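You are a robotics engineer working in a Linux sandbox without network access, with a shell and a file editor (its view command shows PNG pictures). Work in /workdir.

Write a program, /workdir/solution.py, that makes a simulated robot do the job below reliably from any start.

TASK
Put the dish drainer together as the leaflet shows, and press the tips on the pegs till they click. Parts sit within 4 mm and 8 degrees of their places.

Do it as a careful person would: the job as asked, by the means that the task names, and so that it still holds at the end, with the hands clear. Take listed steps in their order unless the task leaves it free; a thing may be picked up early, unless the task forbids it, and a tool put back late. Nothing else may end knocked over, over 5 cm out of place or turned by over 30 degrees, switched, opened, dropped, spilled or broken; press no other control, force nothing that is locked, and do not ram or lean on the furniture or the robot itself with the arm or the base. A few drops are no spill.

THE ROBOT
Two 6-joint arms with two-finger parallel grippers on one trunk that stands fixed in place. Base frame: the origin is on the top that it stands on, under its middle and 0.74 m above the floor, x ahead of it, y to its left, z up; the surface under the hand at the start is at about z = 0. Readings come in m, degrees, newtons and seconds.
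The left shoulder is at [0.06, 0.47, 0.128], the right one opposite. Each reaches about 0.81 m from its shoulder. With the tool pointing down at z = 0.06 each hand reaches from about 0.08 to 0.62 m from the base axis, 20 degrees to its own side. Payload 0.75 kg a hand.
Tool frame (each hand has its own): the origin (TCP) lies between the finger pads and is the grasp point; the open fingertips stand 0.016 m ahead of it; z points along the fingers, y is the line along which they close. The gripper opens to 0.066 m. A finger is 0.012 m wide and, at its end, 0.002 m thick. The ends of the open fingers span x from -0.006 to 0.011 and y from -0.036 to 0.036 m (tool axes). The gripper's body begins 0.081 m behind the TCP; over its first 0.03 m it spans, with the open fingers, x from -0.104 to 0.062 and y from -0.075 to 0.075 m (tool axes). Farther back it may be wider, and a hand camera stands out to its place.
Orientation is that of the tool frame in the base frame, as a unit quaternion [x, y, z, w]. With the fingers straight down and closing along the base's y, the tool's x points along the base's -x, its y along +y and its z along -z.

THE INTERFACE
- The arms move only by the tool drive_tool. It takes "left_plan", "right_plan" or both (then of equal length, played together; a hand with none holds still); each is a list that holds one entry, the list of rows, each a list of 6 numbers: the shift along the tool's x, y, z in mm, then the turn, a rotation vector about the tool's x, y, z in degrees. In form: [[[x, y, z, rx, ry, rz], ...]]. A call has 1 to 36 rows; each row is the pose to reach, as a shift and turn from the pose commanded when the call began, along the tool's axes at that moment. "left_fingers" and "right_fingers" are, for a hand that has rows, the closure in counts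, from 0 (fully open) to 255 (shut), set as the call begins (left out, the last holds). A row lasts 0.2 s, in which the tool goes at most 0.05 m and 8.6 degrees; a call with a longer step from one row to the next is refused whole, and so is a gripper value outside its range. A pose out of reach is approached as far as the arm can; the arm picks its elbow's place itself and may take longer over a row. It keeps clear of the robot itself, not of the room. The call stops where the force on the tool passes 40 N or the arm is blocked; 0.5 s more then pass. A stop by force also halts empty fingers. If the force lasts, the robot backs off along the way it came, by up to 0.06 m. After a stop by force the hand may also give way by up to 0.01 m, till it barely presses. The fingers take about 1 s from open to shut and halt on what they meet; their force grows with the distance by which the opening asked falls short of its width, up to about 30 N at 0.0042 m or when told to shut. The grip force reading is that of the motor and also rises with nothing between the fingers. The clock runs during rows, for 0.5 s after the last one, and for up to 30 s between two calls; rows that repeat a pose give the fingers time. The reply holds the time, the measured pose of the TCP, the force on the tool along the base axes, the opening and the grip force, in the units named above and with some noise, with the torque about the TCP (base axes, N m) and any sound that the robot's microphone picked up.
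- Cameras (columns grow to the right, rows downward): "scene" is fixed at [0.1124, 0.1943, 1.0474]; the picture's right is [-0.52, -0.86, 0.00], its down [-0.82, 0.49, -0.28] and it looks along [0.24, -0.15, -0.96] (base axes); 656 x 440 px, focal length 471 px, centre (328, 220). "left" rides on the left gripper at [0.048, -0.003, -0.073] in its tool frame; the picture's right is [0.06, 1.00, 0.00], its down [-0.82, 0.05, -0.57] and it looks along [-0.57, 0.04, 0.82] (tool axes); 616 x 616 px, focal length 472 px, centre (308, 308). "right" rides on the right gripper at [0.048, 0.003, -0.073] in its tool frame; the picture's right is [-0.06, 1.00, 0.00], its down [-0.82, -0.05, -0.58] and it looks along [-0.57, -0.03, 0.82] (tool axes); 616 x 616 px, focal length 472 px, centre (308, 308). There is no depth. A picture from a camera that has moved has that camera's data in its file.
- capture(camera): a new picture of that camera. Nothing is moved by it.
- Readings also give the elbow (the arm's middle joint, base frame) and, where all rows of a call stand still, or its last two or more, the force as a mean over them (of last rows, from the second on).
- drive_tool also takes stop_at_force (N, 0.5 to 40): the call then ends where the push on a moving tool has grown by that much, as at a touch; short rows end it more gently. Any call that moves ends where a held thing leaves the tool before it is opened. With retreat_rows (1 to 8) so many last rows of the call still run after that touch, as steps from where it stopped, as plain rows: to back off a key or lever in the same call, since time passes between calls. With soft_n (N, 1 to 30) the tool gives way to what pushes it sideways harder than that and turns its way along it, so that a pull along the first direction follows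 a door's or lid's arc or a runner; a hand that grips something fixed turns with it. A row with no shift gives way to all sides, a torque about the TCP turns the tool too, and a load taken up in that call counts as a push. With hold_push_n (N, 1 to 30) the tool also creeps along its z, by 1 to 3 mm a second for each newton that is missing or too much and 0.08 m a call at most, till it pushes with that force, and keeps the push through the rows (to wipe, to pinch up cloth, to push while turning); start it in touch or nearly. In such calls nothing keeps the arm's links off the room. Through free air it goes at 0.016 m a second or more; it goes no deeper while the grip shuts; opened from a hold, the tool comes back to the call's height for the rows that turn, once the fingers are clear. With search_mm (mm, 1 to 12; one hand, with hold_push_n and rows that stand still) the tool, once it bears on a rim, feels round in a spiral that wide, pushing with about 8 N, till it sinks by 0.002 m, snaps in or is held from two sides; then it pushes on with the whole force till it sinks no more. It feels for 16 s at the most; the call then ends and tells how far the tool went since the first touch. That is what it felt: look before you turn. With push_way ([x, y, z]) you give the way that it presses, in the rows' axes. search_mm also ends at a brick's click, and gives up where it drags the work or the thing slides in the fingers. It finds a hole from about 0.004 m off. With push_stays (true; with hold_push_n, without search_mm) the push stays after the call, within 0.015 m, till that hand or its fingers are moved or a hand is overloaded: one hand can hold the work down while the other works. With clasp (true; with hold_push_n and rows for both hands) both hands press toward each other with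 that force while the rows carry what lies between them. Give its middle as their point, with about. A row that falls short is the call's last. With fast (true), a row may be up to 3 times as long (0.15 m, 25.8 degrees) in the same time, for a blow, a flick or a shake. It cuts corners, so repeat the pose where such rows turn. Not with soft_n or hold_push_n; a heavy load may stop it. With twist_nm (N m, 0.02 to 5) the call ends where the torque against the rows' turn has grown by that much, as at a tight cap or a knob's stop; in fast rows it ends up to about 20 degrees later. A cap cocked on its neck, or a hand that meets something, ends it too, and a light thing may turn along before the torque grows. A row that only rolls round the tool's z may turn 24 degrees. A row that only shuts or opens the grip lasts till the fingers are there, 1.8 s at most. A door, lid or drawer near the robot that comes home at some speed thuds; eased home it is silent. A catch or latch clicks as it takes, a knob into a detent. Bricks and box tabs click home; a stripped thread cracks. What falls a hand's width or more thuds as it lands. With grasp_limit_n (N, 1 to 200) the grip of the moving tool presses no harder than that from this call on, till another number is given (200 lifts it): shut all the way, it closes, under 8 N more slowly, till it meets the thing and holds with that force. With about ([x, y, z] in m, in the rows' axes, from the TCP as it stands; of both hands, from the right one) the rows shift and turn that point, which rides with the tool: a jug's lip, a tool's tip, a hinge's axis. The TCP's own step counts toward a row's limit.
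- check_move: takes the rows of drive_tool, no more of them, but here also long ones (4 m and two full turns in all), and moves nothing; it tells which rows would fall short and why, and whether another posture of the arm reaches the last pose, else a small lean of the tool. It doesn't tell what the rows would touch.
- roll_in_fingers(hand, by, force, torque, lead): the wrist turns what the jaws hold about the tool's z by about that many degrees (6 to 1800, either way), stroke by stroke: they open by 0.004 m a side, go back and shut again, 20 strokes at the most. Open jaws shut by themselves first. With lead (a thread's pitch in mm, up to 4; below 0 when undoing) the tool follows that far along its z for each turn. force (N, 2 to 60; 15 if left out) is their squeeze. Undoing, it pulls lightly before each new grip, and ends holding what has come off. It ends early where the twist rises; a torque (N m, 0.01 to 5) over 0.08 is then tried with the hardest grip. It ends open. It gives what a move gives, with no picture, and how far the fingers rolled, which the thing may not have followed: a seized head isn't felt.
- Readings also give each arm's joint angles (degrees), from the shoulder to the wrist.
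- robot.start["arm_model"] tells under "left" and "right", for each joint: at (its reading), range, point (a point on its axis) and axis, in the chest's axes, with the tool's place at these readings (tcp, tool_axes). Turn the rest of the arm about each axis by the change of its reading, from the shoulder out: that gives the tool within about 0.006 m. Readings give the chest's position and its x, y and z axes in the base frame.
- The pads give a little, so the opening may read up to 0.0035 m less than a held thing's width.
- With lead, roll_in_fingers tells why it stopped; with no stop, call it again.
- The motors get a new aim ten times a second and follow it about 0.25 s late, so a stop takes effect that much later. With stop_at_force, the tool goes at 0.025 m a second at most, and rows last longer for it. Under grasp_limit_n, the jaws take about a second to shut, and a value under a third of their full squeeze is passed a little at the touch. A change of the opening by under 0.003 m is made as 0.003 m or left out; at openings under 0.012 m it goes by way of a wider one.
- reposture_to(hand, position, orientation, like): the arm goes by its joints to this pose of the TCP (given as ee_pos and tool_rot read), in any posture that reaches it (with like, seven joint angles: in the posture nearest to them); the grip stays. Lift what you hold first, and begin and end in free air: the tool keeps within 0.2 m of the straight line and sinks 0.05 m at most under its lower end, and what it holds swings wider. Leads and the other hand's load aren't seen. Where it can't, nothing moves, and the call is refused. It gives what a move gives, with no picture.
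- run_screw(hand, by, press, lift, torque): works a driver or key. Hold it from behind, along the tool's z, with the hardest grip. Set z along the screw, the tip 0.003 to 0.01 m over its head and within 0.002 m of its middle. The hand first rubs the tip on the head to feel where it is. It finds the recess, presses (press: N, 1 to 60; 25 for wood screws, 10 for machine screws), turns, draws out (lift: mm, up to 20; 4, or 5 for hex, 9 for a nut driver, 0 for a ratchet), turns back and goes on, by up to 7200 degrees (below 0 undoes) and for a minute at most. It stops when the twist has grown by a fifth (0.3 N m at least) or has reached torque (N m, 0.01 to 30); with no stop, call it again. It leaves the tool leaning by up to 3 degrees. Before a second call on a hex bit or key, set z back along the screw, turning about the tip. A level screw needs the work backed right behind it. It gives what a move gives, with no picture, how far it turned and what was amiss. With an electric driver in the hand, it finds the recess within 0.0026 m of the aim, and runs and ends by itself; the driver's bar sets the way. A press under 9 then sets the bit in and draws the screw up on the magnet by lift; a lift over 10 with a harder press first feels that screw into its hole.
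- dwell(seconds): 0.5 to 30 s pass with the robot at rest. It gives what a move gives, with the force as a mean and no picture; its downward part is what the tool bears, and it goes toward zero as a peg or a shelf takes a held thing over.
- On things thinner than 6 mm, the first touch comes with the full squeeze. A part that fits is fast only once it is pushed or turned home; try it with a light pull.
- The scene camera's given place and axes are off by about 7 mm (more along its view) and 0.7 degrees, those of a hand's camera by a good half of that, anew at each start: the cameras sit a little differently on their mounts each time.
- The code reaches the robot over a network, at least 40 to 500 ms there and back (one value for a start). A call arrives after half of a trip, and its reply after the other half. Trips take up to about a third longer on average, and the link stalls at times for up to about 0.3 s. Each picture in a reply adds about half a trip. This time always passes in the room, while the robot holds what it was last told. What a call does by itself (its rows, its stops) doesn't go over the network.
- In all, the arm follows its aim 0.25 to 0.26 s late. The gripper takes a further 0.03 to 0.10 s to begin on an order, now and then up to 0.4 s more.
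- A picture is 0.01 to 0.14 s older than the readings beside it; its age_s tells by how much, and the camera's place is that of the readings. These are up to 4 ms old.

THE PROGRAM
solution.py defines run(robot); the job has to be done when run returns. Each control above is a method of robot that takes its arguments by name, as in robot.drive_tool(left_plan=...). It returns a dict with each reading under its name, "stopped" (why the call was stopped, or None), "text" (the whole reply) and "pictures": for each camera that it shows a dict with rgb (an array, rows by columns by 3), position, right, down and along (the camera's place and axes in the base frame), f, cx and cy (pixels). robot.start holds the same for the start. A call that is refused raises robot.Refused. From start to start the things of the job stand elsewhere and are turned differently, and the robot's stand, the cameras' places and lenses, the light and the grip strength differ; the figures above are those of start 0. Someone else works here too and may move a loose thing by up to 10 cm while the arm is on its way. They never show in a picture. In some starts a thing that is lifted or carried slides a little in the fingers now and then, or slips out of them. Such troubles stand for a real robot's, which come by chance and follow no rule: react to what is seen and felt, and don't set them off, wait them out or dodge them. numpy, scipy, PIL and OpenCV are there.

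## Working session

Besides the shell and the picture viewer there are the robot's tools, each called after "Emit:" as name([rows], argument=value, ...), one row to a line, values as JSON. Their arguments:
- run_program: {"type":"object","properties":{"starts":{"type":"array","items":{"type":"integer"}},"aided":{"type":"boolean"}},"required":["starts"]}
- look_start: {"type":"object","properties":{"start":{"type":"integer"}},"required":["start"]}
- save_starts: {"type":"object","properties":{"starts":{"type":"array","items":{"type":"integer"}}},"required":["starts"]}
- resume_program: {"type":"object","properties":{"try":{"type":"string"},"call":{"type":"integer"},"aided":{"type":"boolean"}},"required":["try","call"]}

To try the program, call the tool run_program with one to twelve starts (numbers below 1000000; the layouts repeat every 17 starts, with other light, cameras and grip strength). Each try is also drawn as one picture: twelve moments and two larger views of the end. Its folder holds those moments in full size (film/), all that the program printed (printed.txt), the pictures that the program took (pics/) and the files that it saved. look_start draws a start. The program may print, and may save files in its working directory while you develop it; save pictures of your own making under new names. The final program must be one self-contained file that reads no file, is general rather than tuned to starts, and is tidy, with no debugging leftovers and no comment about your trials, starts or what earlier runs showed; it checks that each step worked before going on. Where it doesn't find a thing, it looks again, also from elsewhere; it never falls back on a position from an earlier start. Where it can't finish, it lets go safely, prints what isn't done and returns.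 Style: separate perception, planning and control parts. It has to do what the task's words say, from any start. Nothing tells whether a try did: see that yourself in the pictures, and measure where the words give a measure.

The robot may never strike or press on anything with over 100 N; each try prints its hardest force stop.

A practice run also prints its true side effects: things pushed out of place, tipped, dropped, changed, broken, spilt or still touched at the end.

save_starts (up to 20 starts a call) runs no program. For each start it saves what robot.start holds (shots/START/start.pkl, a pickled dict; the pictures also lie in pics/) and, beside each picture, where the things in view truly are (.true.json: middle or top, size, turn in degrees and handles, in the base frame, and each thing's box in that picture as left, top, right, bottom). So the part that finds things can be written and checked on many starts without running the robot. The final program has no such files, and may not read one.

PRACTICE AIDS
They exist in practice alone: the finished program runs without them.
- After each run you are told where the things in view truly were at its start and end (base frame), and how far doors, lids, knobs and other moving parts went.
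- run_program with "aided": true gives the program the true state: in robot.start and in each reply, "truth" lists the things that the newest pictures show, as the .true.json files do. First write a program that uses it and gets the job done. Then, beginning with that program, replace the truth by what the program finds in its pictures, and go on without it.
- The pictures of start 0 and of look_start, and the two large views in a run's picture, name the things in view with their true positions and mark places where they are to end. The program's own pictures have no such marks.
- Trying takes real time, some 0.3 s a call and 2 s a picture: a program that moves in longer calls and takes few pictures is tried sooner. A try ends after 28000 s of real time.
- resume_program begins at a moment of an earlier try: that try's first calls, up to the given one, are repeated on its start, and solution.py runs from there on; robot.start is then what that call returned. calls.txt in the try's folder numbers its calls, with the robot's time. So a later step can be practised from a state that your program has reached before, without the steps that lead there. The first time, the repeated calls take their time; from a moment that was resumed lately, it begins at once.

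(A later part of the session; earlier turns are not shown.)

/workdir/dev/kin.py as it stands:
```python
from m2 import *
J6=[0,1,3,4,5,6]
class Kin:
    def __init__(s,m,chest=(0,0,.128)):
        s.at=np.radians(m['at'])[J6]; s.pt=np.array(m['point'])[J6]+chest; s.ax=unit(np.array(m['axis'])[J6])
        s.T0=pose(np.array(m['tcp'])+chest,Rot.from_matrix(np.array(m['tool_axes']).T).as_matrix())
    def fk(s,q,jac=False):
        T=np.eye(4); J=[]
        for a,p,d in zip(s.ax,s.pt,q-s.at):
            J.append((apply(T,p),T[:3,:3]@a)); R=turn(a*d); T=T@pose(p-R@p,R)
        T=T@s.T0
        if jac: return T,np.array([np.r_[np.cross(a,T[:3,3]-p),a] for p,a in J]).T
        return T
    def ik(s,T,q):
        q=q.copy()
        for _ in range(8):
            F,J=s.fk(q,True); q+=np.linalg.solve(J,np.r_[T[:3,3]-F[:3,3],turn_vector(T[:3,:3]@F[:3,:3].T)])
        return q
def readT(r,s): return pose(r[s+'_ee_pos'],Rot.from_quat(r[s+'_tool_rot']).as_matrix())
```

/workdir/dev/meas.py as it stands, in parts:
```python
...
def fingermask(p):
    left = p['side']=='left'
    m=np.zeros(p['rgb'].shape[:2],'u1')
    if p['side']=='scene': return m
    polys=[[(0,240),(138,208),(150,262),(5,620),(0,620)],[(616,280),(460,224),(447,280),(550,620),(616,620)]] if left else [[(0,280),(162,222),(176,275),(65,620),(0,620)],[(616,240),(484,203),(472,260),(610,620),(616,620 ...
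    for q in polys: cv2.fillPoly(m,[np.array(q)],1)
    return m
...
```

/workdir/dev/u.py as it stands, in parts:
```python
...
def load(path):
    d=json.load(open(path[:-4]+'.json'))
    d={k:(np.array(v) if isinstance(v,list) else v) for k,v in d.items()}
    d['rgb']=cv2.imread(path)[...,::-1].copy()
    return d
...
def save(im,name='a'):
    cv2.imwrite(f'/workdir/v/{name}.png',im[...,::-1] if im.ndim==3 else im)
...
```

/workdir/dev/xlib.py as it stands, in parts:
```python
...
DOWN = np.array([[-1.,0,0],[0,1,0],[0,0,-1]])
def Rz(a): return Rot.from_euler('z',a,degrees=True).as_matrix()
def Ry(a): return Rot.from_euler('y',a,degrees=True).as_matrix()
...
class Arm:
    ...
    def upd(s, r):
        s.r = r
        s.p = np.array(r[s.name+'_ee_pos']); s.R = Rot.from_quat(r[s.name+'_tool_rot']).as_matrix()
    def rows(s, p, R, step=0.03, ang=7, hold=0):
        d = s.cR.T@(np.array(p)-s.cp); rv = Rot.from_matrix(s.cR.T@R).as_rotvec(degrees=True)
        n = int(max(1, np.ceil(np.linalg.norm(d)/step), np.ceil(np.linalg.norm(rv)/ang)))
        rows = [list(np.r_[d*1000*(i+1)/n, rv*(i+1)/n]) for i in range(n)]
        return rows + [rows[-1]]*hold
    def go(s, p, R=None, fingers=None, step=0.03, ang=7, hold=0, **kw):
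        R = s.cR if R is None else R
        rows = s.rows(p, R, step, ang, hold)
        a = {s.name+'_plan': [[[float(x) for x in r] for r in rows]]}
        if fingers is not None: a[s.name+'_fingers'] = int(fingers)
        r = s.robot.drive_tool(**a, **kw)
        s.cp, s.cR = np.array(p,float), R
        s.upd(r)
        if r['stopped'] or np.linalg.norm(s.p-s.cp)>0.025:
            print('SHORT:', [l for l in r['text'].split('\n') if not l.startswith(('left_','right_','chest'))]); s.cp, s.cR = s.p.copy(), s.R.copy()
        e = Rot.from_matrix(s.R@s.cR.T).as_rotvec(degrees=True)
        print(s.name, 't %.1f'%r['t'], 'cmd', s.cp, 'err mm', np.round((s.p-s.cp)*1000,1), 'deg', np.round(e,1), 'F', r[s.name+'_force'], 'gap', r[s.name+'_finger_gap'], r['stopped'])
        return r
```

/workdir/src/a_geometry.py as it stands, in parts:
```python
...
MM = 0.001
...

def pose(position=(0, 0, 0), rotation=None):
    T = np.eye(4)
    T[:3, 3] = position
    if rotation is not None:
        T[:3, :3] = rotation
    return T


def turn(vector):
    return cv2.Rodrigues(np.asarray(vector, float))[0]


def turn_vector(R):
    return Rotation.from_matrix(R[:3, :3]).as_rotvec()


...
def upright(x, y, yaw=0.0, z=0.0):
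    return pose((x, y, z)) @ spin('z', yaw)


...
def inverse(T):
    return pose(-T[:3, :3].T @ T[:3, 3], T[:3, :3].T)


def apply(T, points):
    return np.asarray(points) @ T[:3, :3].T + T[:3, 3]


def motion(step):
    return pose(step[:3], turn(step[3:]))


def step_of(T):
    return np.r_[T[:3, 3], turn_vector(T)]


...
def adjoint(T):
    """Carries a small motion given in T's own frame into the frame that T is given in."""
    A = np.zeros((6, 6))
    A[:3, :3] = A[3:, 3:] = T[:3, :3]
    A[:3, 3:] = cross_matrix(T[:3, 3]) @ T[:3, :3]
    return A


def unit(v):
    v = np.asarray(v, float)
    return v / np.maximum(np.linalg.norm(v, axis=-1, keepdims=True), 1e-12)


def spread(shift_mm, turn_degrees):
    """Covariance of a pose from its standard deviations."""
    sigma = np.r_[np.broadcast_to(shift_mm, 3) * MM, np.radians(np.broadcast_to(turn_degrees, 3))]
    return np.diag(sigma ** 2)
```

```bash
cd /workdir; cat > src/b_shapes.py <<'EOF'


# ======================================================================================
# Shapes: the parts as lofted surfaces (sizes in mm), with their edges and what they hide.
# ======================================================================================

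# How a surface differs from what lies behind it: a direction in RGB for faces that look up,
# one for walls, and the weight of a plain step in brightness of either sign.
GREY = np.ones(3) / 3
TEAL_HUE = np.array([-0.9, 0.5, 0.4])
WOOD_HUE = np.array([0.7, 0.0, -0.7])
LOOKS = {
    'plain': (0 * GREY, 0 * GREY, 1.0),
    'dark': (-0.8 * GREY, -0.8 * GREY, 0.2),
    'boss': (0.7 * GREY, -0.7 * GREY, 0.3),
    'teal': (TEAL_HUE, TEAL_HUE, 0.1),
    'wood': (WOOD_HUE, WOOD_HUE, 0.5),
}


def circle(radius, z, centre=(0, 0), n=28):
    a = np.linspace(0, 2 * np.pi, n, endpoint=False)
    return np.c_[centre[0] + radius * np.cos(a), centre[1] + radius * np.sin(a), np.full(n, z)]


def rounded(length, width, radius, z, centre=(0, 0), n=7):
    corners = []
    for k, (sx, sy) in enumerate(((1, 1), (-1, 1), (-1, -1), (1, -1))):
        a = (k + (np.linspace(0, 1, n) if n > 1 else np.array([0.5]))) * np.pi / 2
        corners.append(np.c_[centre[0] + sx * (length / 2 - radius) + radius * np.cos(a),
                             centre[1] + sy * (width / 2 - radius) + radius * np.sin(a), np.full(n, z)])
    return np.vstack(corners)


class Loft:
    """A surface through closed rings that run anticlockwise about the way from one ring to the next."""

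    def __init__(self, rings, look='plain', pitch=2.0):
        V = np.array(rings, float) * MM
        W = np.roll(V, -1, 1)
        quads = np.stack([V[:-1], W[:-1], W[1:], V[1:]], 2)
        normals = unit(np.cross(quads[:, :, 2] - quads[:, :, 0], quads[:, :, 3] - quads[:, :, 1]))
        self.vertices, self.quads, self.normals = V.reshape(-1, 3), quads.reshape(-1, 4, 3), normals.reshape(-1, 3)
        start = np.vstack([V[1:-1].reshape(-1, 3), V[:-1].reshape(-1, 3)])
        way = np.vstack([W[1:-1].reshape(-1, 3), V[1:].reshape(-1, 3)]) - start
        left = np.vstack([normals[1:].reshape(-1, 3), np.roll(normals, 1, 1).reshape(-1, 3)])
        right = np.vstack([normals[:-1].reshape(-1, 3), self.normals])
        length = np.linalg.norm(way, axis=1)
        count = np.where(length > 1e-4, np.maximum(1, np.round(length / (pitch * MM))), 0).astype(int)
        i = np.repeat(np.arange(len(way)), count)
        share = (np.arange(len(i)) - np.repeat(np.cumsum(count) - count, count) + 0.5) / count[i]
        self.points, self.tangents = start[i] + share[:, None] * way[i], unit(way[i])
        self.left, self.right, self.span = left[i], right[i], length[i] / count[i]
        self.sharp = (self.left * self.right).sum(1) < np.cos(np.radians(25))
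        self.convex = (np.cross(self.left, self.right) * self.tangents).sum(1) > 0
        self.top_hue, self.wall_hue, self.unsigned = (np.repeat([v], len(i), 0) for v in LOOKS[look])

    def hides(self, M, Q):
        """Which of the points Q lie behind this surface, posed by M; all in a camera's frame."""
        V = apply(M, self.vertices)
        near = np.full(len(Q), V[:, 2].max() > 0.005)
        if V[:, 2].min() > 0.005:
            rays, bounds = Q[:, :2] / Q[:, 2:], V[:, :2] / V[:, 2:]
            near &= ((rays >= bounds.min(0)) & (rays <= bounds.max(0))).all(1)
        if near.any():
            C, n = apply(M, self.quads), self.normals @ M[:3, :3].T
            depth = (C[:, 0] * n).sum(1)
            C, n, depth = C[depth < -1e-9], n[depth < -1e-9], depth[depth < -1e-9]
            q = Q[near] - 1.2 * MM * unit(Q[near])
            hit = q @ n.T < depth
            for k in range(4):
                hit &= q @ np.cross(C[:, k], C[:, (k + 1) % 4]).T <= 1e-15
            near[near] = hit.any(1)
        return near


class Shape:
    def __init__(self, *lofts):
        self.lofts = lofts
        for name in 'vertices points tangents left right span sharp convex top_hue wall_hue unsigned'.split():
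            setattr(self, name, np.concatenate([getattr(loft, name) for loft in lofts]))
        self.middle = (self.vertices.min(0) + self.vertices.max(0)) / 2

    def hides(self, M, Q):
        hidden = np.zeros(len(Q), bool)
        for loft in self.lofts:
            hidden |= loft.hides(M, Q)
        return hidden

    def edges(self, M, up):
        """The outline and crease samples that face a camera, and how each should look.

        M takes the shape into the camera's frame; up is given in that frame."""
        ray = unit(inverse(M)[:3, 3] - self.points)
        a, b = (ray * self.left).sum(1), (ray * self.right).sum(1)
        outline = (a * b < 0) & self.convex
        i = np.flatnonzero(outline | (self.sharp & (a > 0.06) & (b > 0.06)))
        up = M[:3, :3].T @ up
        lit_left, lit_right, left_shows = self.left[i] @ up, self.right[i] @ up, a[i] > 0
        on_top = np.where(left_shows, lit_left, lit_right) > 0.5
        hue = np.where(on_top[:, None], self.top_hue[i], self.wall_hue[i]) * np.where(left_shows, -1, 1)[:, None]
        shading = np.sign(lit_right - lit_left) * (np.abs(lit_right - lit_left) > 0.25)
        hue = np.where(outline[i, None], hue, 0.65 * shading[:, None] * GREY)
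        return i, hue, np.where(outline[i], self.unsigned[i], 1 - 0.65 * np.abs(shading))


def lathe(profile, centre=(0, 0), look='plain', pitch=2.0):
    return Loft([circle(radius, z, centre) for radius, z in profile], look, pitch)


def walls(profile, length, width, radius, centre=(0, 0), look='plain', pitch=2.0):
    """A rounded rectangle drawn through (inset, z) steps; an inset of None closes the face."""
    n = 7 if radius else 1
    return Loft([rounded(0, 0, 0, z, centre, n) if inset is None else
                 rounded(length - 2 * inset, width - 2 * inset, max(radius - inset, 0) if radius else 0, z, centre, n)
                 for inset, z in profile], look, pitch)


HOOP_SOCKETS = [-125.0, -92.0, -59.0, -26.0]
HOOP_HALF_SPAN = 40.0
PEG_SOCKETS = [(30.0, 50.0), (30.0, -50.0), (110.0, -55.0)]
CUP_FRAME = (104.0, 38.0)
FLOOR_Z, SOCKET_Z, FRAME_Z = 14.0, 34.0, 28.0
HOLDER_Z, HOLDER_SOCKET_Z = 18.0, 42.0
HOLDER_HOOPS = [('low hoop', -60.0), ('tall hoop', -20.0), ('low hoop', 20.0), ('tall hoop', 60.0)]
HOLDER_PEGS = [-75.0, -30.0, 15.0]
HOLDER_DIVIDER = 64.0


def base_shape():
    rim = [(None, 0), (2, 0), (0, 2), (0, 21), (1, 22), (3.3, 22), (5, FLOOR_Z), (None, FLOOR_Z)]

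    def socket(outer, mouth, bore, centre):
        return lathe([(outer + 0.2, FLOOR_Z), (outer, FLOOR_Z), (outer, SOCKET_Z), (mouth, SOCKET_Z),
                      (bore, SOCKET_Z - 1.6), (bore, FLOOR_Z)], centre, 'boss')
    frame = [(-0.2, FLOOR_Z), (0, FLOOR_Z), (0, FRAME_Z), (2, FRAME_Z), (3.8, FRAME_Z - 2.1), (3.8, FLOOR_Z)]
    return Shape(walls(rim, 310, 200, 20, look='dark', pitch=4),
                 *[socket(7.65, 5.0, 3.43, (x, s * HOOP_HALF_SPAN)) for x in HOOP_SOCKETS for s in (1, -1)],
                 *[socket(9.55, 6.92, 5.35, centre) for centre in PEG_SOCKETS],
                 walls(frame, 63, 89, 14.6, CUP_FRAME, 'boss'))


def board(length, width):
    return walls([(None, 0), (0, 0), (0, HOLDER_Z), (None, HOLDER_Z)], length, width, 0, look='wood', pitch=3)


def holder_socket(foot, top, mouth, centre):
    return lathe([(foot + 0.2, HOLDER_Z), (foot, HOLDER_Z), (top, HOLDER_SOCKET_Z), (mouth, HOLDER_SOCKET_Z),
                  (mouth - 1.5, HOLDER_SOCKET_Z - 1.6), (mouth - 1.5, HOLDER_Z)], centre)


def hoop_holder_shape():
    return Shape(board(170, 120), *[holder_socket(8.3, 7.4, 4.9, (x, s * HOOP_HALF_SPAN))
                                    for _, x in HOLDER_HOOPS for s in (1, -1)])


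def peg_holder_shape():
    cheek = [(-0.2, HOLDER_Z), (0, HOLDER_Z), (0, HOLDER_SOCKET_Z), (None, HOLDER_SOCKET_Z)]
    return Shape(board(190, 80), *[holder_socket(10.3, 9.3, 6.9, (x, 0)) for x in HOLDER_PEGS],
                 *[walls(cheek, 52, 5.2, 0, (HOLDER_DIVIDER, s * 5.7)) for s in (1, -1)])


def hoop_path(height, radius=3.0, bend=18.0):
    """The wire's middle line as (y, z) with its direction."""
    path = [((HOOP_HALF_SPAN, 0.0), (0, 1))]
    for middle, first in ((HOOP_HALF_SPAN - bend, 0), (bend - HOOP_HALF_SPAN, 90)):
        for a in np.radians(first + np.linspace(0, 90, 8)):
            path.append(((middle + bend * np.cos(a), height - radius - bend + bend * np.sin(a)),
                         (-np.sin(a), np.cos(a))))
    return path + [((-HOOP_HALF_SPAN, 0.0), (0, -1))]


def hoop_shape(height):
    path = hoop_path(height)
    a = np.linspace(0, 2 * np.pi, 16, endpoint=False)[:, None]
    radii = [0] + [3.02] * len(path) + [0]
    return Shape(Loft([np.array([0, y, z]) + r * (np.cos(a) * [1, 0, 0] + np.sin(a) * [0, dz, -dy])
                       for ((y, z), (dy, dz)), r in zip(path[:1] + path + path[-1:], radii)]))


def peg_shape():
    return Shape(lathe([(0, 0), (4, 0), (5, 1), (5, 24), (7.5, 24), (7.5, 108), (4, 108), (4, 117), (3, 118), (0, 118)]))


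def tip_shape():
    return Shape(lathe([(0, 10), (4.3, 10), (4.3, 0), (10, 0), (10, 17.5), (8, 22), (0, 22)], look='teal', pitch=1.5))


def cup_shape():
    ribs = [walls([(0, 3), (0, 86), (None, 86)], 4, 3, 0, (sx * 21, sy * 4), pitch=4) for sx in (1, -1) for sy in (1, -1)]
    return Shape(walls([(None, 0), (0, 0), (0, 89), (3, 89), (3, 3), (None, 3)], 52, 80, 10), *ribs)


def divider_shape():
    face = rounded(44.5, 112, 11, 0)
    return Shape(Loft([np.c_[k * face[:, 0], np.full(len(face), y), k * face[:, 1] + 56]
                       for k, y in ((0, 2), (1, 2), (1, -2), (0, -2))], 'teal'))


SHAPES = {'base': base_shape(), 'hoop holder': hoop_holder_shape(), 'peg holder': peg_holder_shape(),
          'tall hoop': hoop_shape(108), 'low hoop': hoop_shape(71), 'peg': peg_shape(), 'tip': tip_shape(),
          'cup': cup_shape(), 'divider': divider_shape()}
EOF
cat > src/c_vision.py <<'EOF'


# ======================================================================================
# Perception 1: matching a shape's edges to one picture.
# ======================================================================================

def sample(image, uv):
    uv = np.asarray(uv, np.float32)
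    flat = uv.reshape(-1, 2)
    padded = np.zeros((-(-len(flat) // 1024) * 1024, 2), np.float32)
    padded[:len(flat)] = flat
    values = cv2.remap(image, padded.reshape(-1, 1024, 2), None, cv2.INTER_LINEAR)
    return values.reshape((-1,) + image.shape[2:])[:len(flat)].reshape(uv.shape[:-1] + image.shape[2:])


class Shot:
    """A picture, its pinhole camera and its colour gradients relative to the local brightness."""

    def __init__(self, picture):
        self.rgb = np.asarray(picture['rgb'])[..., :3]
        self.f, self.centre = picture['f'], np.array([picture['cx'] - 0.5, picture['cy'] - 0.5])
        self.size = np.array(self.rgb.shape[1::-1])
        axes = np.c_[picture['right'], picture['down'], picture['along']]
        self.given = pose(picture['position'], Rotation.from_matrix(axes).as_matrix())
        self.up = self.given[2, :3]
        self.blocked = np.zeros(self.rgb.shape[:2], np.uint8)
        self.smooth = cv2.GaussianBlur(self.rgb.astype(np.float32), (0, 0), 0.8)
        self.gx = cv2.Sobel(self.smooth, cv2.CV_32F, 1, 0) / 8
        self.gy = cv2.Sobel(self.smooth, cv2.CV_32F, 0, 1) / 8
        self.level = cv2.GaussianBlur(self.smooth.mean(2), (0, 0), 1.5) + 25
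        slope = np.hypot(self.gx.mean(2), self.gy.mean(2)) / self.level
        self.noise = max(0.004, 1.6 * float(np.median(slope)))
        self.fields = {}

    def project(self, Q):
        return self.centre + self.f * Q[..., :2] / np.maximum(Q[..., 2:], 1e-3)

    def ray(self, uv):
        uv = np.asarray(uv, float)
        return np.concatenate([(uv - self.centre) / self.f, np.ones(uv.shape[:-1] + (1,))], -1)

    def shows(self, Q, border=3):
        uv = self.project(Q)
        inside = (Q[..., 2] > 0.02) & (uv > border).all(-1) & (uv < self.size - 1 - border).all(-1)
        at = np.where(inside[..., None], uv, 0).astype(int)
        return inside & (self.blocked[at[..., 1], at[..., 0]] == 0)

    def firmness(self, slope):
        """How surely a gradient of this size is an edge, from 0 to 1."""
        x = np.maximum(slope - self.noise, 0) / 0.014
        return x / (1 + x)

    def field(self, blur):
        """Edge directions as doubled angles, so that clutter cancels when it is blurred."""
        if blur not in self.fields:
            xx, yy, xy = ((a * b).mean(2) for a, b in ((self.gx, self.gx), (self.gy, self.gy), (self.gx, self.gy)))
            gain = self.firmness(np.sqrt(xx + yy) / self.level) / (xx + yy + 1e-9)
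            field = np.dstack([gain * (xx - yy), gain * 2 * xy]) * (self.blocked == 0)[..., None]
            self.fields[blur] = cv2.GaussianBlur(field.astype(np.float32), (0, 0), blur) * max(1.0, blur / 1.8)
        return self.fields[blur]


class Edges:
    """The edge samples of a shape that a picture shows. covers: (shape, pose) of what may hide them."""

    def __init__(self, shot, shape, M, covers=(), most=900, whole=False):
        i, hue, unsigned = shape.edges(M, shot.up)
        Q = apply(M, shape.points[i])
        along = shape.tangents[i] @ M[:3, :3].T * shape.span[i, None]
        length = np.linalg.norm(shot.project(Q + along / 2) - shot.project(Q - along / 2), axis=1)
        keep = np.flatnonzero((Q[:, 2] > 0.02) if whole else shot.shows(Q))
        spacing = max(2.5, np.minimum(length[keep], 8).sum() / most)
        marks = np.floor(np.cumsum(np.minimum(length[keep], spacing)) / spacing)
        keep = keep[np.diff(marks, prepend=0) > 0]
        for cover, place in ((shape, M), *covers):
            keep = keep[~cover.hides(place, Q[keep])]
        self.shot, self.points, self.tangents = shot, shape.points[i[keep]], shape.tangents[i[keep]]
        self.hue, self.unsigned = hue[keep].astype(np.float32), unsigned[keep].astype(np.float32)
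        self.length = np.clip(length[keep], spacing, max(spacing, 8))

    def __len__(self):
        return len(self.points)

    def linear(self, M):
        """Pixels, unit normals, and the pixels' travel along these for a small motion of the shape."""
        R, Q = M[:3, :3], apply(M, self.points)
        uv = self.shot.project(Q)
        t = unit(self.shot.project(Q + self.tangents @ R.T * 1e-4) - uv)
        n = np.c_[-t[:, 1], t[:, 0]]
        depth = np.maximum(Q[:, 2:], 1e-3)
        push = np.c_[n, -(n * Q[:, :2] / depth).sum(1)] * self.shot.f / depth @ R
        return uv, n, np.c_[push, np.cross(self.points, push)]

    def candidates(self, uv, n, reach):
        """Offsets along the normals of the steps that the picture has there, and their firmness."""
        shot, s = self.shot, np.arange(-reach - 1, reach + 2)
        t = np.c_[n[:, 1], -n[:, 0]]
        line = uv[:, None] + s[:, None] * n[:, None]
        strip = line + np.array([-1.3, 0, 1.3])[:, None, None, None] * t[:, None]
        gx, gy = sample(shot.gx, strip).mean(0), sample(shot.gy, strip).mean(0)
        across = gx * n[:, None, :1] + gy * n[:, None, 1:]
        aslant = np.abs((gx * t[:, None, :1] + gy * t[:, None, 1:]).mean(2))
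        step = (np.maximum((across * self.hue[:, None]).sum(2), 0) + self.unsigned[:, None] * np.abs(across.mean(2)))
        a, b, c = step[:, :-2], step[:, 1:-1], step[:, 2:]
        slope = (b - 0.7 * aslant[:, 1:-1]) / np.maximum(sample(shot.level, line[:, 1:-1]), 25)
        firm = shot.firmness(slope) * ((b >= a) & (b > c)) * (sample(shot.blocked, line[:, 1:-1]) == 0)
        offset = s[1:-1] + np.clip(0.5 * (a - c) / np.minimum(a - 2 * b + c, -1e-6), -0.5, 0.5)
        best = np.argsort(-firm, 1)[:, :max(2, int(reach * 0.7))]
        return np.take_along_axis(offset, best, 1), np.take_along_axis(firm, best, 1)

    def scan(self, poses, blur):
        """The mean edge evidence at each of many poses near the one that these edges were taken at."""
        M = np.median(poses, 0)
        _, n, _ = self.linear(pose(M[:3, 3], Rotation.from_matrix(M[:3, :3]).as_matrix()))
        facing = np.c_[n[:, 0] ** 2 - n[:, 1] ** 2, 2 * n[:, 0] * n[:, 1]] * (self.length / self.length.sum())[:, None]
        Q = self.points.astype(np.float32) @ poses[:, :3, :3].transpose(0, 2, 1).astype(np.float32)
        uv = self.shot.project(Q + poses[:, None, :3, 3].astype(np.float32))
        return np.einsum('hpk,pk->h', sample(self.shot.field(blur), uv), facing.astype(np.float32))


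class Match:
    """A fitted pose M. information and pull: what the picture alone says about a small motion from it.

    score: the share of the shown edges that were found; seen: their length in pixels."""

    def __init__(self, M, information=np.zeros((6, 6)), pull=np.zeros(6), score=0.0, seen=0.0, strain=0.0):
        self.M, self.information, self.pull = M, information, pull
        self.score, self.seen, self.strain = score, seen, strain


EDGE_RUN = 30.0  # pixels of edge that count as one independent measurement


def refine(shot, shape, start, expected, covariance, covers=(), widths=(4.0, 2.5, 1.5, 0.9, 0.6)):
    """Fits a pose near start, held toward the expected one; matches are soft and narrow step by step."""
    M, stiffness, edges = start, np.linalg.inv(covariance), None
    for k, width in enumerate(widths):
        if k in (0, len(widths) - 2):
            edges = Edges(shot, shape, M, covers, 400 if k < len(widths) - 2 else 900)
        if len(edges) < 8:
            return Match(start)
        uv, n, J = edges.linear(M)
        offsets, firm = edges.candidates(uv, n, int(3 * width + 1.5))
        away, step = step_of(inverse(expected) @ M), np.zeros(6)
        for _ in range(8):
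            share = firm ** 2 * np.exp(-0.5 * ((offsets - (J @ step)[:, None]) / width) ** 2)
            total = share.sum(1)
            target = (share * offsets).sum(1) / (total + 1e-12)
            weight = total / (total + 0.12) * edges.length / EDGE_RUN / (0.35 + 0.25 * width) ** 2
            information = J.T @ (J * weight[:, None])
            step = np.linalg.solve(information + stiffness, J.T @ (weight * target) - stiffness @ away)
        M = M @ motion(step)
    found = (firm * np.exp(-0.5 * ((offsets - (J @ step)[:, None]) / 0.8) ** 2)).max(1)
    away = away + step
    return Match(M, information, J.T @ (weight * (target - J @ step)),
                 float(found @ edges.length / edges.length.sum()), float(edges.length.sum()),
                 float(away @ stiffness @ away))


def locate(shot, shape, expected, covariance, covers=(), tries=3):
    """Finds a shape anywhere that the covariance of its expected pose allows."""
    edges = Edges(shot, shape, expected, covers, 160)
    if len(edges) < 8:
        return Match(expected)
    uv, _, J = edges.linear(expected)
    _, _, J_along = Edges.linear(turned_edges(edges, expected), expected)
    root = np.linalg.cholesky(covariance)
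    travel = root.T @ (J.T @ J + J_along.T @ J_along) @ root / len(edges)
    sizes, modes = np.linalg.eigh(travel)
    sizes = np.sqrt(np.maximum(sizes, 0))
    starts = [expected]
    if sizes[-1] > 1.5:
        spacing = 2.5
        while np.prod(2 * np.floor(3 * sizes / spacing) + 1) > 9000:
            spacing *= 1.15
        ticks = [np.arange(-(3 * s // spacing), 3 * s // spacing + 1) * spacing / max(s, 1e-9) for s in sizes]
        grid = np.stack(np.meshgrid(*ticks), -1).reshape(-1, 6)
        grid = grid[(grid ** 2).sum(1) < 14]
        steps = grid @ (root @ modes).T
        moves = np.tile(np.eye(4), (len(steps), 1, 1))
        moves[:, :3, :3], moves[:, :3, 3] = Rotation.from_rotvec(steps[:, 3:]).as_matrix(), steps[:, :3]
        merit = edges.scan(expected @ moves, 1.5 if spacing < 3.5 else 2.5 if spacing < 6 else 4.0)
        merit -= 0.002 * (grid ** 2).sum(1)
        starts = []
        while len(starts) < tries and np.isfinite(merit.max()):
            best = merit.argmax()
            starts.append(expected @ moves[best])
            merit[np.linalg.norm((grid - grid[best]) * sizes, axis=1) < 2.2 * spacing] = -np.inf
    matches = [refine(shot, shape, start, expected, covariance, covers) for start in starts]
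    return max(matches, key=lambda m: m.score * min(1.0, m.seen / edges.length.sum()) ** 0.5 - 0.002 * m.strain)


def turned_edges(edges, M):
    """The same samples with tangents at right angles in the picture, to measure travel along the edges."""
    other = copy.copy(edges)
    other.tangents = unit(np.cross(edges.tangents, edges.points - inverse(M)[:3, 3]))
    return other
EOF
sed -i '1i import copy\n' src/a_geometry.py
cat > dev/lib.py <<'EOF'
import glob,os
os.environ.setdefault('OMP_NUM_THREADS','1')
from u import *
for _f in sorted(glob.glob('/workdir/src/*.py')): exec(compile(open(_f).read(),_f,'exec'))
def overlay(shot,items,k=1,gam=.7,covers=()):
    im=cv2.resize((255*(shot.rgb/255.)**gam).astype('u1'),None,fx=k,fy=k,interpolation=cv2.INTER_CUBIC)
    for j,(shape,M) in enumerate(items):
        e=Edges(shot,shape,M,[it for i,it in enumerate(items) if i!=j]+list(covers),1200)
        for u,v in (shot.project(apply(M,e.points))+.5)*k-.5: cv2.circle(im,(int(round(u)),int(round(v))),0 if k<2 else 1,[(255,0,0),(0,160,255),(255,0,255),(255,255,0)][j%4],-1)
    return im
EOF
cd dev; cat > a2.py <<'EOF'
from kin import Kin,J6,readT,fingermask
from lib import *
import time
out={}
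for run in ('006_start0','006_start4','006_start7'):
    am,b,LOG=pickle.load(open(f'../runs/{run}/log.pkl','rb'))
    W=upright(b['centre'][0],b['centre'][1],b['yaw']); rows=[]; t0=time.time(); ims=[]
    for d in LOG:
        p=d['pic']; p['side']=d['side']; s=Shot(p); s.blocked=fingermask(p)
        M=inverse(s.given)@W
        T=readT(d['r'],d['side']); A=adjoint(inverse(W)@T)
        m=locate(s,SHAPES['base'],M,A@spread(6,2.5)@A.T)
        cam=W@inverse(m.M); tool=cam@inverse(s.given)@T
        rows.append(dict(side=d['side'],r=d['r'],given=s.given,M=m.M,info=m.information,score=m.score,cp=d['cp'],cR=d['cR']))
        if run=='006_start0' and len(rows)%3==0: print(d['side'],'%.2f %4d %.1f'%(m.score,m.seen,m.strain),np.round((tool[:3,3]-T[:3,3])*1000,1),np.round(np.degrees(turn_vector(inverse(T)@tool)),1), '%.4f'%s.noise)
        ims.append((m.score,overlay(s,[(SHAPES['base'],m.M)])))
    print(run,time.time()-t0,np.round(sorted(r['score'] for r in rows)[:10],2))
    out[run]=(am,W,rows)
    if run=='006_start4': save(grid([i for _,i in sorted(ims,key=lambda a:a[0])[:2]],2))
pickle.dump(out,open('cal.pkl','wb'))
EOF
python3 a2.py
```

```text
left 0.65 6456 4.1 [ 1.1 -7.9 -5.3] [-0.   2.1  2.3] 0.0121
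left 0.68 7602 3.9 [ 0.5 -7.4 -2.7] [-3.   0.1  2.2] 0.0118
left 0.64 7376 4.2 [-0.1 -7.2 -3. ] [-2.6 -1.3  2.7] 0.0160
left 0.59 6047 4.1 [-0.3 -4.4 -7.5] [-2.5 -1.3  2.1] 0.0118
left 0.60 6881 4.1 [ 1.2 -7.1 -2.4] [-2.6 -0.1  3. ] 0.0139
left 0.67 9853 4.8 [-3.9 -3.7 -9.3] [-0.1 -2.4  1.9] 0.0139
left 0.54 6149 3.5 [ 3.  -3.3 -5.6] [-2.4  0.3  2.6] 0.0145
left 0.63 6999 3.7 [ 1.9 -5.3 -5. ] [-2.5 -0.1  2.6] 0.0139
right 0.66 6938 1.0 [ 2.2 -3.3 -2. ] [-1.4 -0.6 -0.7] 0.0110
right 0.58 7524 0.9 [ 0.6 -3.5 -1.8] [-1.4  0.7 -0.5] 0.0126
right 0.57 6657 0.6 [ 0.5 -2.2  0.3] [-1.5 -0.2 -0.7] 0.0106
right 0.60 7571 0.9 [ 0.1 -3.9 -1.8] [-0.9  1.2 -0.5] 0.0110
right 0.66 6873 0.8 [ 0.8 -3.3 -1.2] [-1.6 -0.1 -0.6] 0.0122
right 0.56 6291 1.0 [ 2.8 -2.6 -1.8] [-1.1 -1.1 -0.9] 0.0094
right 0.67 8697 0.8 [-1.9 -1.8  1.2] [-1.5  0.9 -0.8] 0.0103
right 0.69 6639 0.5 [ 2.8  1.3 -0.9] [ 0.2 -1.2 -0.4] 0.0087
006_start0 7.944679260253906 [0.49 0.53 0.54 0.54 0.54 0.55 0.56 0.57 0.57 0.58]
006_start4 8.150850772857666 [0.45 0.47 0.49 0.51 0.52 0.52 0.52 0.52 0.53 0.54]
006_start7 7.475240707397461 [0.48 0.48 0.51 0.51 0.52 0.55 0.55 0.56 0.56 0.56]
```

View /workdir/v/a.png

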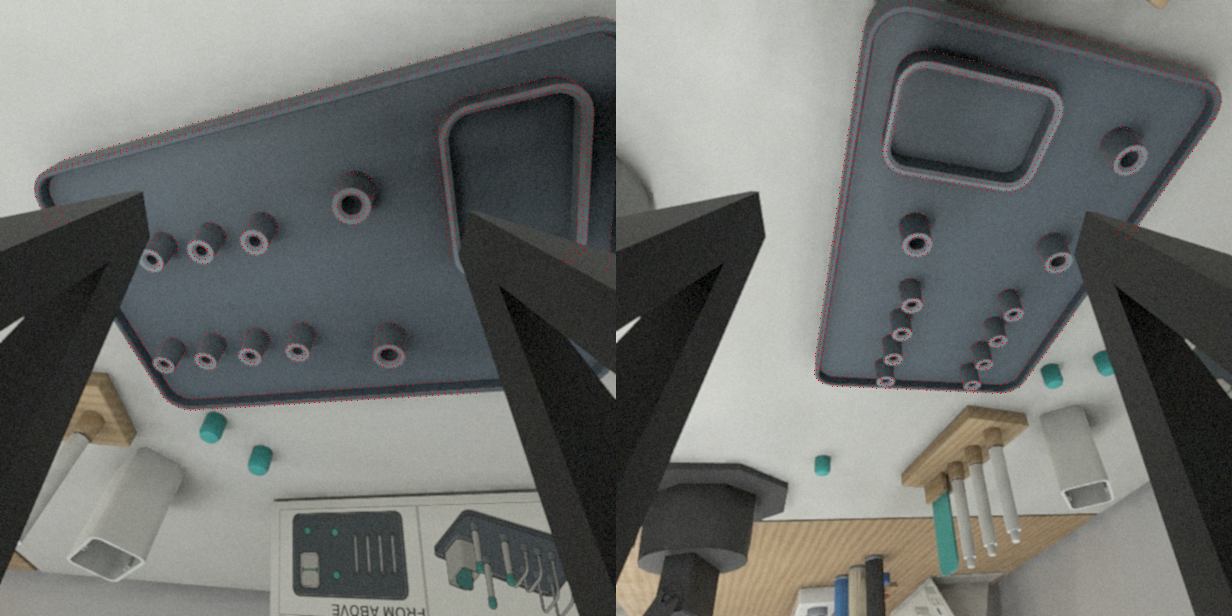

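```bash
cd /workdir/dev; cat > a3.py <<'EOF'
from kin import Kin,J6,readT
from lib import *
from scipy.optimize import least_squares
out=pickle.load(open('cal.pkl','rb'))
def qest(K,r,side):
    q0=np.radians(r[side+'_joint angles'])[J6]; T=readT(r,side); F,J=K.fk(q0,True)
    e=np.r_[T[:3,3]-F[:3,3],turn_vector(T[:3,:3]@F[:3,:3].T)]; w=np.r_[[1/.0001]*3,[1/.0008]*3]
    A=np.vstack([J*w[:,None],np.eye(6)/.0005]); b=np.r_[e*w,np.zeros(6)]
    d=np.linalg.lstsq(A,b,rcond=None)[0]
    return q0+d, np.abs(A@d-b).max()
def grav(K,q):
    T,J=K.fk(q,True); Tn=np.eye(4); pts=[];axs=[]
    for a,p,d in zip(K.ax,K.pt,q-K.at):
        pts.append(apply(Tn,p)); axs.append(Tn[:3,:3]@a); R=turn(a*d); Tn=Tn@pose(p-R@p,R)
    masses=[((pts[1]+pts[2])/2,.8,1),(pts[3],.7,2),(apply(T,[-.015,0,-.11]),.9,5)]
    return np.array([sum(m*9.81*np.cross(c-pts[j],[0,0,-1])@axs[j] for c,m,k in masses if k>=j) for j in range(6)])
if __name__=='__main__':
  for run,(am,W,rows) in out.items():
    for side in ('left','right'):
        K=Kin(am[side]); R=[r for r in rows if r['side']==side]
        Q=[qest(K,r['r'],side) for r in R]; fkerr=max(e for _,e in Q); Q=[q for q,_ in Q]
        Xs=np.array([step_of(inverse(K.fk(q))@r['given']) for q,r in zip(Q,R)]); X=motion(np.median(Xs,0))
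        G=[grav(K,q) for q in Q]; E=[np.sign(K.ik(pose(r['cp'],r['cR']),q)-q) for q,r in zip(Q,R)]
        print(run,side,'fkerr',round(fkerr,1),'mount scatter',np.round(Xs.std(0)*1000,2))
        def res(x,use):
            o=[]
            for q,g,e,r in zip(Q,G,E,R):
                dq=x[:6]+x[15:21]*g*use[0]+x[21:27]*np.tanh(g/.05)*use[1]+x[27:33]*e*use[2]+x[33:39]*use[3]*(q-np.mean(Q,0))
                tool=K.fk(q+np.radians(dq))@motion(np.r_[x[6:9]*MM,np.radians(x[9:12])])
                meas=W@upright(x[12]*MM,x[13]*MM,x[14])@inverse(r['M'])@inverse(r['given'])@K.fk(q)
                d=step_of(inverse(tool)@meas); o.append(np.r_[d[:3]*1000,np.degrees(d[3:])*5])
            return np.array(o)
        for use in ((0,0,0,0),(1,0,0,0),(1,1,0,0),(1,1,1,0),(1,1,1,1)):
            pr=np.r_[[.1]*6,[.05]*3,[.5]*3,1,1,1,[.2]*24]
            s=least_squares(lambda x:np.r_[res(x,use).ravel(),x*pr],np.zeros(39),max_nfev=6)
            e=res(s.x,use).std(0); print('  ',use,np.round(e[:3],2),np.round(e[3:]/5,2))
            if use==(1,1,0,0): print('       dq',s.x[:6].round(2),'mount',s.x[6:12].round(1),'sag',s.x[16:20].round(2),'play',s.x[22:27].round(2))
EOF
time python3 a3.py
```

```text
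006_start0 left fkerr 2.7 mount scatter [0.61 0.54 0.28 1.56 2.2  0.88]
   (0, 0, 0, 0) [0.31 0.48 0.6 ] [0.06 0.09 0.05]
   (1, 0, 0, 0) [0.3  0.47 0.55] [0.07 0.08 0.05]
   (1, 1, 0, 0) [0.3  0.47 0.55] [0.07 0.08 0.05]
       dq [ 1.07  0.06  2.08 -1.4  -2.48 -1.72] mount [ 1.3  1.7  3.4 -0.3 -0.1  0.1] sag [-0.01 -0.51  0.09  0.1 ] play [0.01 0.52 0.03 0.04 0.04]
   (1, 1, 1, 0) [0.32 0.45 0.55] [0.07 0.08 0.05]
   (1, 1, 1, 1) [0.28 0.39 0.58] [0.06 0.08 0.06]
006_start0 right fkerr 2.3 mount scatter [0.16 0.25 0.19 1.81 1.21 0.63]
   (0, 0, 0, 0) [0.36 0.28 0.44] [0.05 0.07 0.06]
   (1, 0, 0, 0) [0.33 0.26 0.41] [0.05 0.08 0.06]
   (1, 1, 0, 0) [0.33 0.26 0.41] [0.05 0.08 0.06]
       dq [-0.51 -0.49  0.29  1.34 -0.42 -0.94] mount [ 0.6 -2.8  2.8 -0.1  0.  -0. ] sag [ 0.02  0.02 -0.   -0.12] play [-0.12  0.07 -0.   -0.01  0.1 ]
   (1, 1, 1, 0) [0.32 0.26 0.41] [0.05 0.08 0.06]
   (1, 1, 1, 1) [0.3  0.26 0.43] [0.05 0.07 0.05]
006_start4 left fkerr 2.1 mount scatter [0.66 0.86 0.25 0.77 0.83 0.53]
   (0, 0, 0, 0) [0.89 0.5  0.34] [0.08 0.12 0.07]
   (1, 0, 0, 0) [0.9  0.5  0.32] [0.08 0.11 0.06]
   (1, 1, 0, 0) [0.9  0.49 0.32] [0.08 0.11 0.06]
       dq [ 0.48 -0.29  0.09  0.   -1.21 -0.22] mount [-2.7  0.4  0.5  0.3  0.1  0. ] sag [ 0.02 -0.02  0.39  0.27] play [-0.07  0.02  0.   -0.05 -0.08]
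   (1, 1, 1, 0) [0.89 0.49 0.34] [0.08 0.11 0.06]
   (1, 1, 1, 1) [0.87 0.42 0.34] [0.08 0.1  0.07]
006_start4 right fkerr 2.0 mount scatter [0.32 0.18 0.18 1.19 1.12 0.62]
   (0, 0, 0, 0) [0.24 0.41 0.28] [0.07 0.07 0.03]
   (1, 0, 0, 0) [0.25 0.43 0.2 ] [0.06 0.07 0.04]
   (1, 1, 0, 0) [0.27 0.44 0.21] [0.06 0.06 0.04]
       dq [ 0.65  0.3  -1.41 -2.94  1.34 -0.55] mount [ 1.  -1.2  1.2 -0.2 -0.5 -0. ] sag [0.01 0.29 0.24 0.27] play [ 0.07 -0.35 -0.04 -0.06  0.03]
   (1, 1, 1, 0) [0.27 0.41 0.18] [0.06 0.06 0.04]
   (1, 1, 1, 1) [0.28 0.36 0.19] [0.05 0.06 0.06]
006_start7 left fkerr 2.3 mount scatter [0.63 0.47 0.27 1.   1.29 0.63]
   (0, 0, 0, 0) [0.25 0.31 0.42] [0.06 0.06 0.04]
   (1, 0, 0, 0) [0.26 0.32 0.38] [0.05 0.07 0.04]
   (1, 1, 0, 0) [0.27 0.32 0.38] [0.05 0.07 0.04]
       dq [-0.47  0.27  0.89  0.49  0.5  -3.24] mount [-3.3 -2.   3.1 -0.8 -0.2  0.1] sag [-0.03 -0.24 -0.28  0.2 ] play [0.07 0.22 0.03 0.01 0.02]
   (1, 1, 1, 0) [0.28 0.29 0.38] [0.05 0.06 0.04]
   (1, 1, 1, 1) [0.25 0.23 0.37] [0.05 0.06 0.05]
006_start7 right fkerr 2.5 mount scatter [0.23 0.25 0.11 1.2  0.71 0.53]
   (0, 0, 0, 0) [0.53 0.35 0.34] [0.06 0.11 0.03]
   (1, 0, 0, 0) [0.53 0.36 0.32] [0.06 0.11 0.03]
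   (1, 1, 0, 0) [0.54 0.36 0.32] [0.06 0.11 0.03]
       dq [-0.38 -0.08 -0.26  1.15  0.39 -2.87] mount [-1.8 -5.   3.8  0.1  0.2 -0.1] sag [ 0.02 -0.01  0.2   0.31] play [-0.02 -0.07 -0.02 -0.03  0.  ]
   (1, 1, 1, 0) [0.53 0.36 0.31] [0.06 0.11 0.03]
   (1, 1, 1, 1) [0.54 0.35 0.3 ] [0.06 0.11 0.03]
real	0m48.909s
user	0m49.042s
sys	0m0.052s
```

```bash
cd /workdir
cat > dev/e1.py <<'EOF'
LOG=[]
def rec(A,tag,cam=None):
    d=dict(tag=tag,side=A.name,cp=A.cp.copy(),cR=A.cR.copy(),r={k:v for k,v in A.r.items() if k not in('pictures',)})
    if cam: d['pic']=A.robot.capture(camera=cam)['pictures'][cam]
    LOG.append(d)
J6=[0,1,3,4,5,6]
class Kin:
    def __init__(s,m,chest=(0,0,.128)):
        s.at=np.radians(m['at'])[J6]; s.pt=np.array(m['point'])[J6]+chest; s.ax=np.array(m['axis'])[J6]; s.ax/=np.linalg.norm(s.ax,axis=1)[:,None]
        s.p0=np.array(m['tcp'])+chest; s.R0=Rot.from_matrix(np.array(m['tool_axes']).T).as_matrix()
    def fk(s,q):
        R=np.eye(3); t=np.zeros(3)
        for a,p,d in zip(s.ax,s.pt,q-s.at):
            Q=Rot.from_rotvec(a*d).as_matrix(); t=t+R@(p-Q@p); R=R@Q
        return R@s.p0+t,R@s.R0
    def ik(s,p,R,q):
        from scipy.optimize import least_squares
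        def f(q):
            a,B=s.fk(q); return np.r_[a-p,Rot.from_matrix(B@R.T).as_rotvec()]
        return least_squares(f,q,xtol=1e-12).x
def run(robot):
    L, R = Arm(robot,'left'), Arm(robot,'right')
    L.go([0.25,0.25,0.25],DOWN)
    L.go([0.25,0.14,0.19],Rz(-90)@Ry(-50)@DOWN)
    for yaw in (0,45,90,135):
        R.go([0.25,-0.13,0.13],Rz(yaw)@DOWN,hold=3); rec(R,'grip','left')
    R.go([0.25,-0.45,0.25],Rz(45)@DOWN)
    K=Kin(robot.start['arm_model']['left'])
    L.go([0.30,0.08,0.17],Rz(-40)@DOWN); rec(L,'settle')
    for k in range(8):
        L.upd(robot.dwell(seconds=0.5)); rec(L,'settle')
    q=K.ik(L.cp,L.cR,np.radians(L.r['left_joint angles'])[J6])
    step=np.radians([.05,.1,.1,.05,.05,.05])
    for sg in (1,-1):
        for k in range(32):
            q=q+sg*step; L.go(*K.fk(q)); rec(L,'step%d'%sg)
    pickle.dump((robot.start['arm_model'],LOG),open('log.pkl','wb'))
EOF
cat dev/xlib.py dev/e1.py > solution.py; sed -i 's/^        print(s.name, /        if 0: print(s.name, /' solution.py
```

```text
(no output)
```

Emit:
run_program(starts=[4])

```text
start 4: the program ran to its end; ended at 84 s after 84 calls; force stops 0; side effects: none; picture: runs/007_start4/film.png
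truly, at the start (base frame, m): drainer base middle [0.263, -0.002, 0.017], turned 91.0 degrees; tall plate hoop middle [0.269, 0.294, 0.072], turned -108.0 degrees; tall plate hoop middle [0.245, 0.218, 0.072], turned -108.0 degrees; low plate hoop middle [0.281, 0.332, 0.054], turned -108.0 degrees; low plate hoop middle [0.257, 0.256, 0.054], turned -108.0 degrees; glass peg middle [0.374, -0.239, 0.077], turned -99.0 degrees; glass peg middle [0.367, -0.283, 0.077], turned -99.0 degrees; glass peg middle [0.359, -0.327, 0.077], turned -99.0 degrees; cutlery cup middle [0.477, -0.245, 0.045], turned 38.0 degrees; cup divider middle [0.352, -0.376, 0.074], turned -99.0 degrees; peg tip middle [0.198, -0.354, 0.011], turned -60.0 degrees; peg tip middle [0.447, -0.108, 0.011], turned -84.0 degrees; peg tip middle [0.401, -0.137, 0.011], turned 165.0 degrees; peg holder middle [0.362, -0.313, 0.021], turned -99.0 degrees; drainer leaflet middle [0.595, 0.096, 0.133], turned -84.0 degrees; hoop holder middle [0.263, 0.275, 0.021], turned -108.0 degrees
truly, at the end (base frame, m): drainer base middle [0.263, -0.002, 0.017], turned 91.0 degrees; tall plate hoop middle [0.269, 0.294, 0.072], turned -108.0 degrees; tall plate hoop middle [0.245, 0.218, 0.072], turned -108.0 degrees; low plate hoop middle [0.281, 0.332, 0.054], turned -108.0 degrees; low plate hoop middle [0.257, 0.256, 0.054], turned -108.0 degrees; glass peg middle [0.374, -0.239, 0.077], turned -99.0 degrees; glass peg middle [0.367, -0.283, 0.077], turned -99.0 degrees; glass peg middle [0.359, -0.327, 0.077], turned -99.0 degrees; cutlery cup middle [0.477, -0.245, 0.045], turned 38.0 degrees; cup divider middle [0.352, -0.376, 0.074], turned -99.0 degrees; peg tip middle [0.198, -0.354, 0.011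], turned -60.0 degrees; peg tip middle [0.447, -0.108, 0.011], turned -84.0 degrees; peg tip middle [0.401, -0.137, 0.011], turned 165.0 degrees; hoop holder middle [0.263, 0.275, 0.021], turned -108.0 degrees; peg holder middle [0.362, -0.313, 0.021], turned -99.0 degrees; drainer leaflet middle [0.595, 0.096, 0.133], turned -84.0 degrees
```

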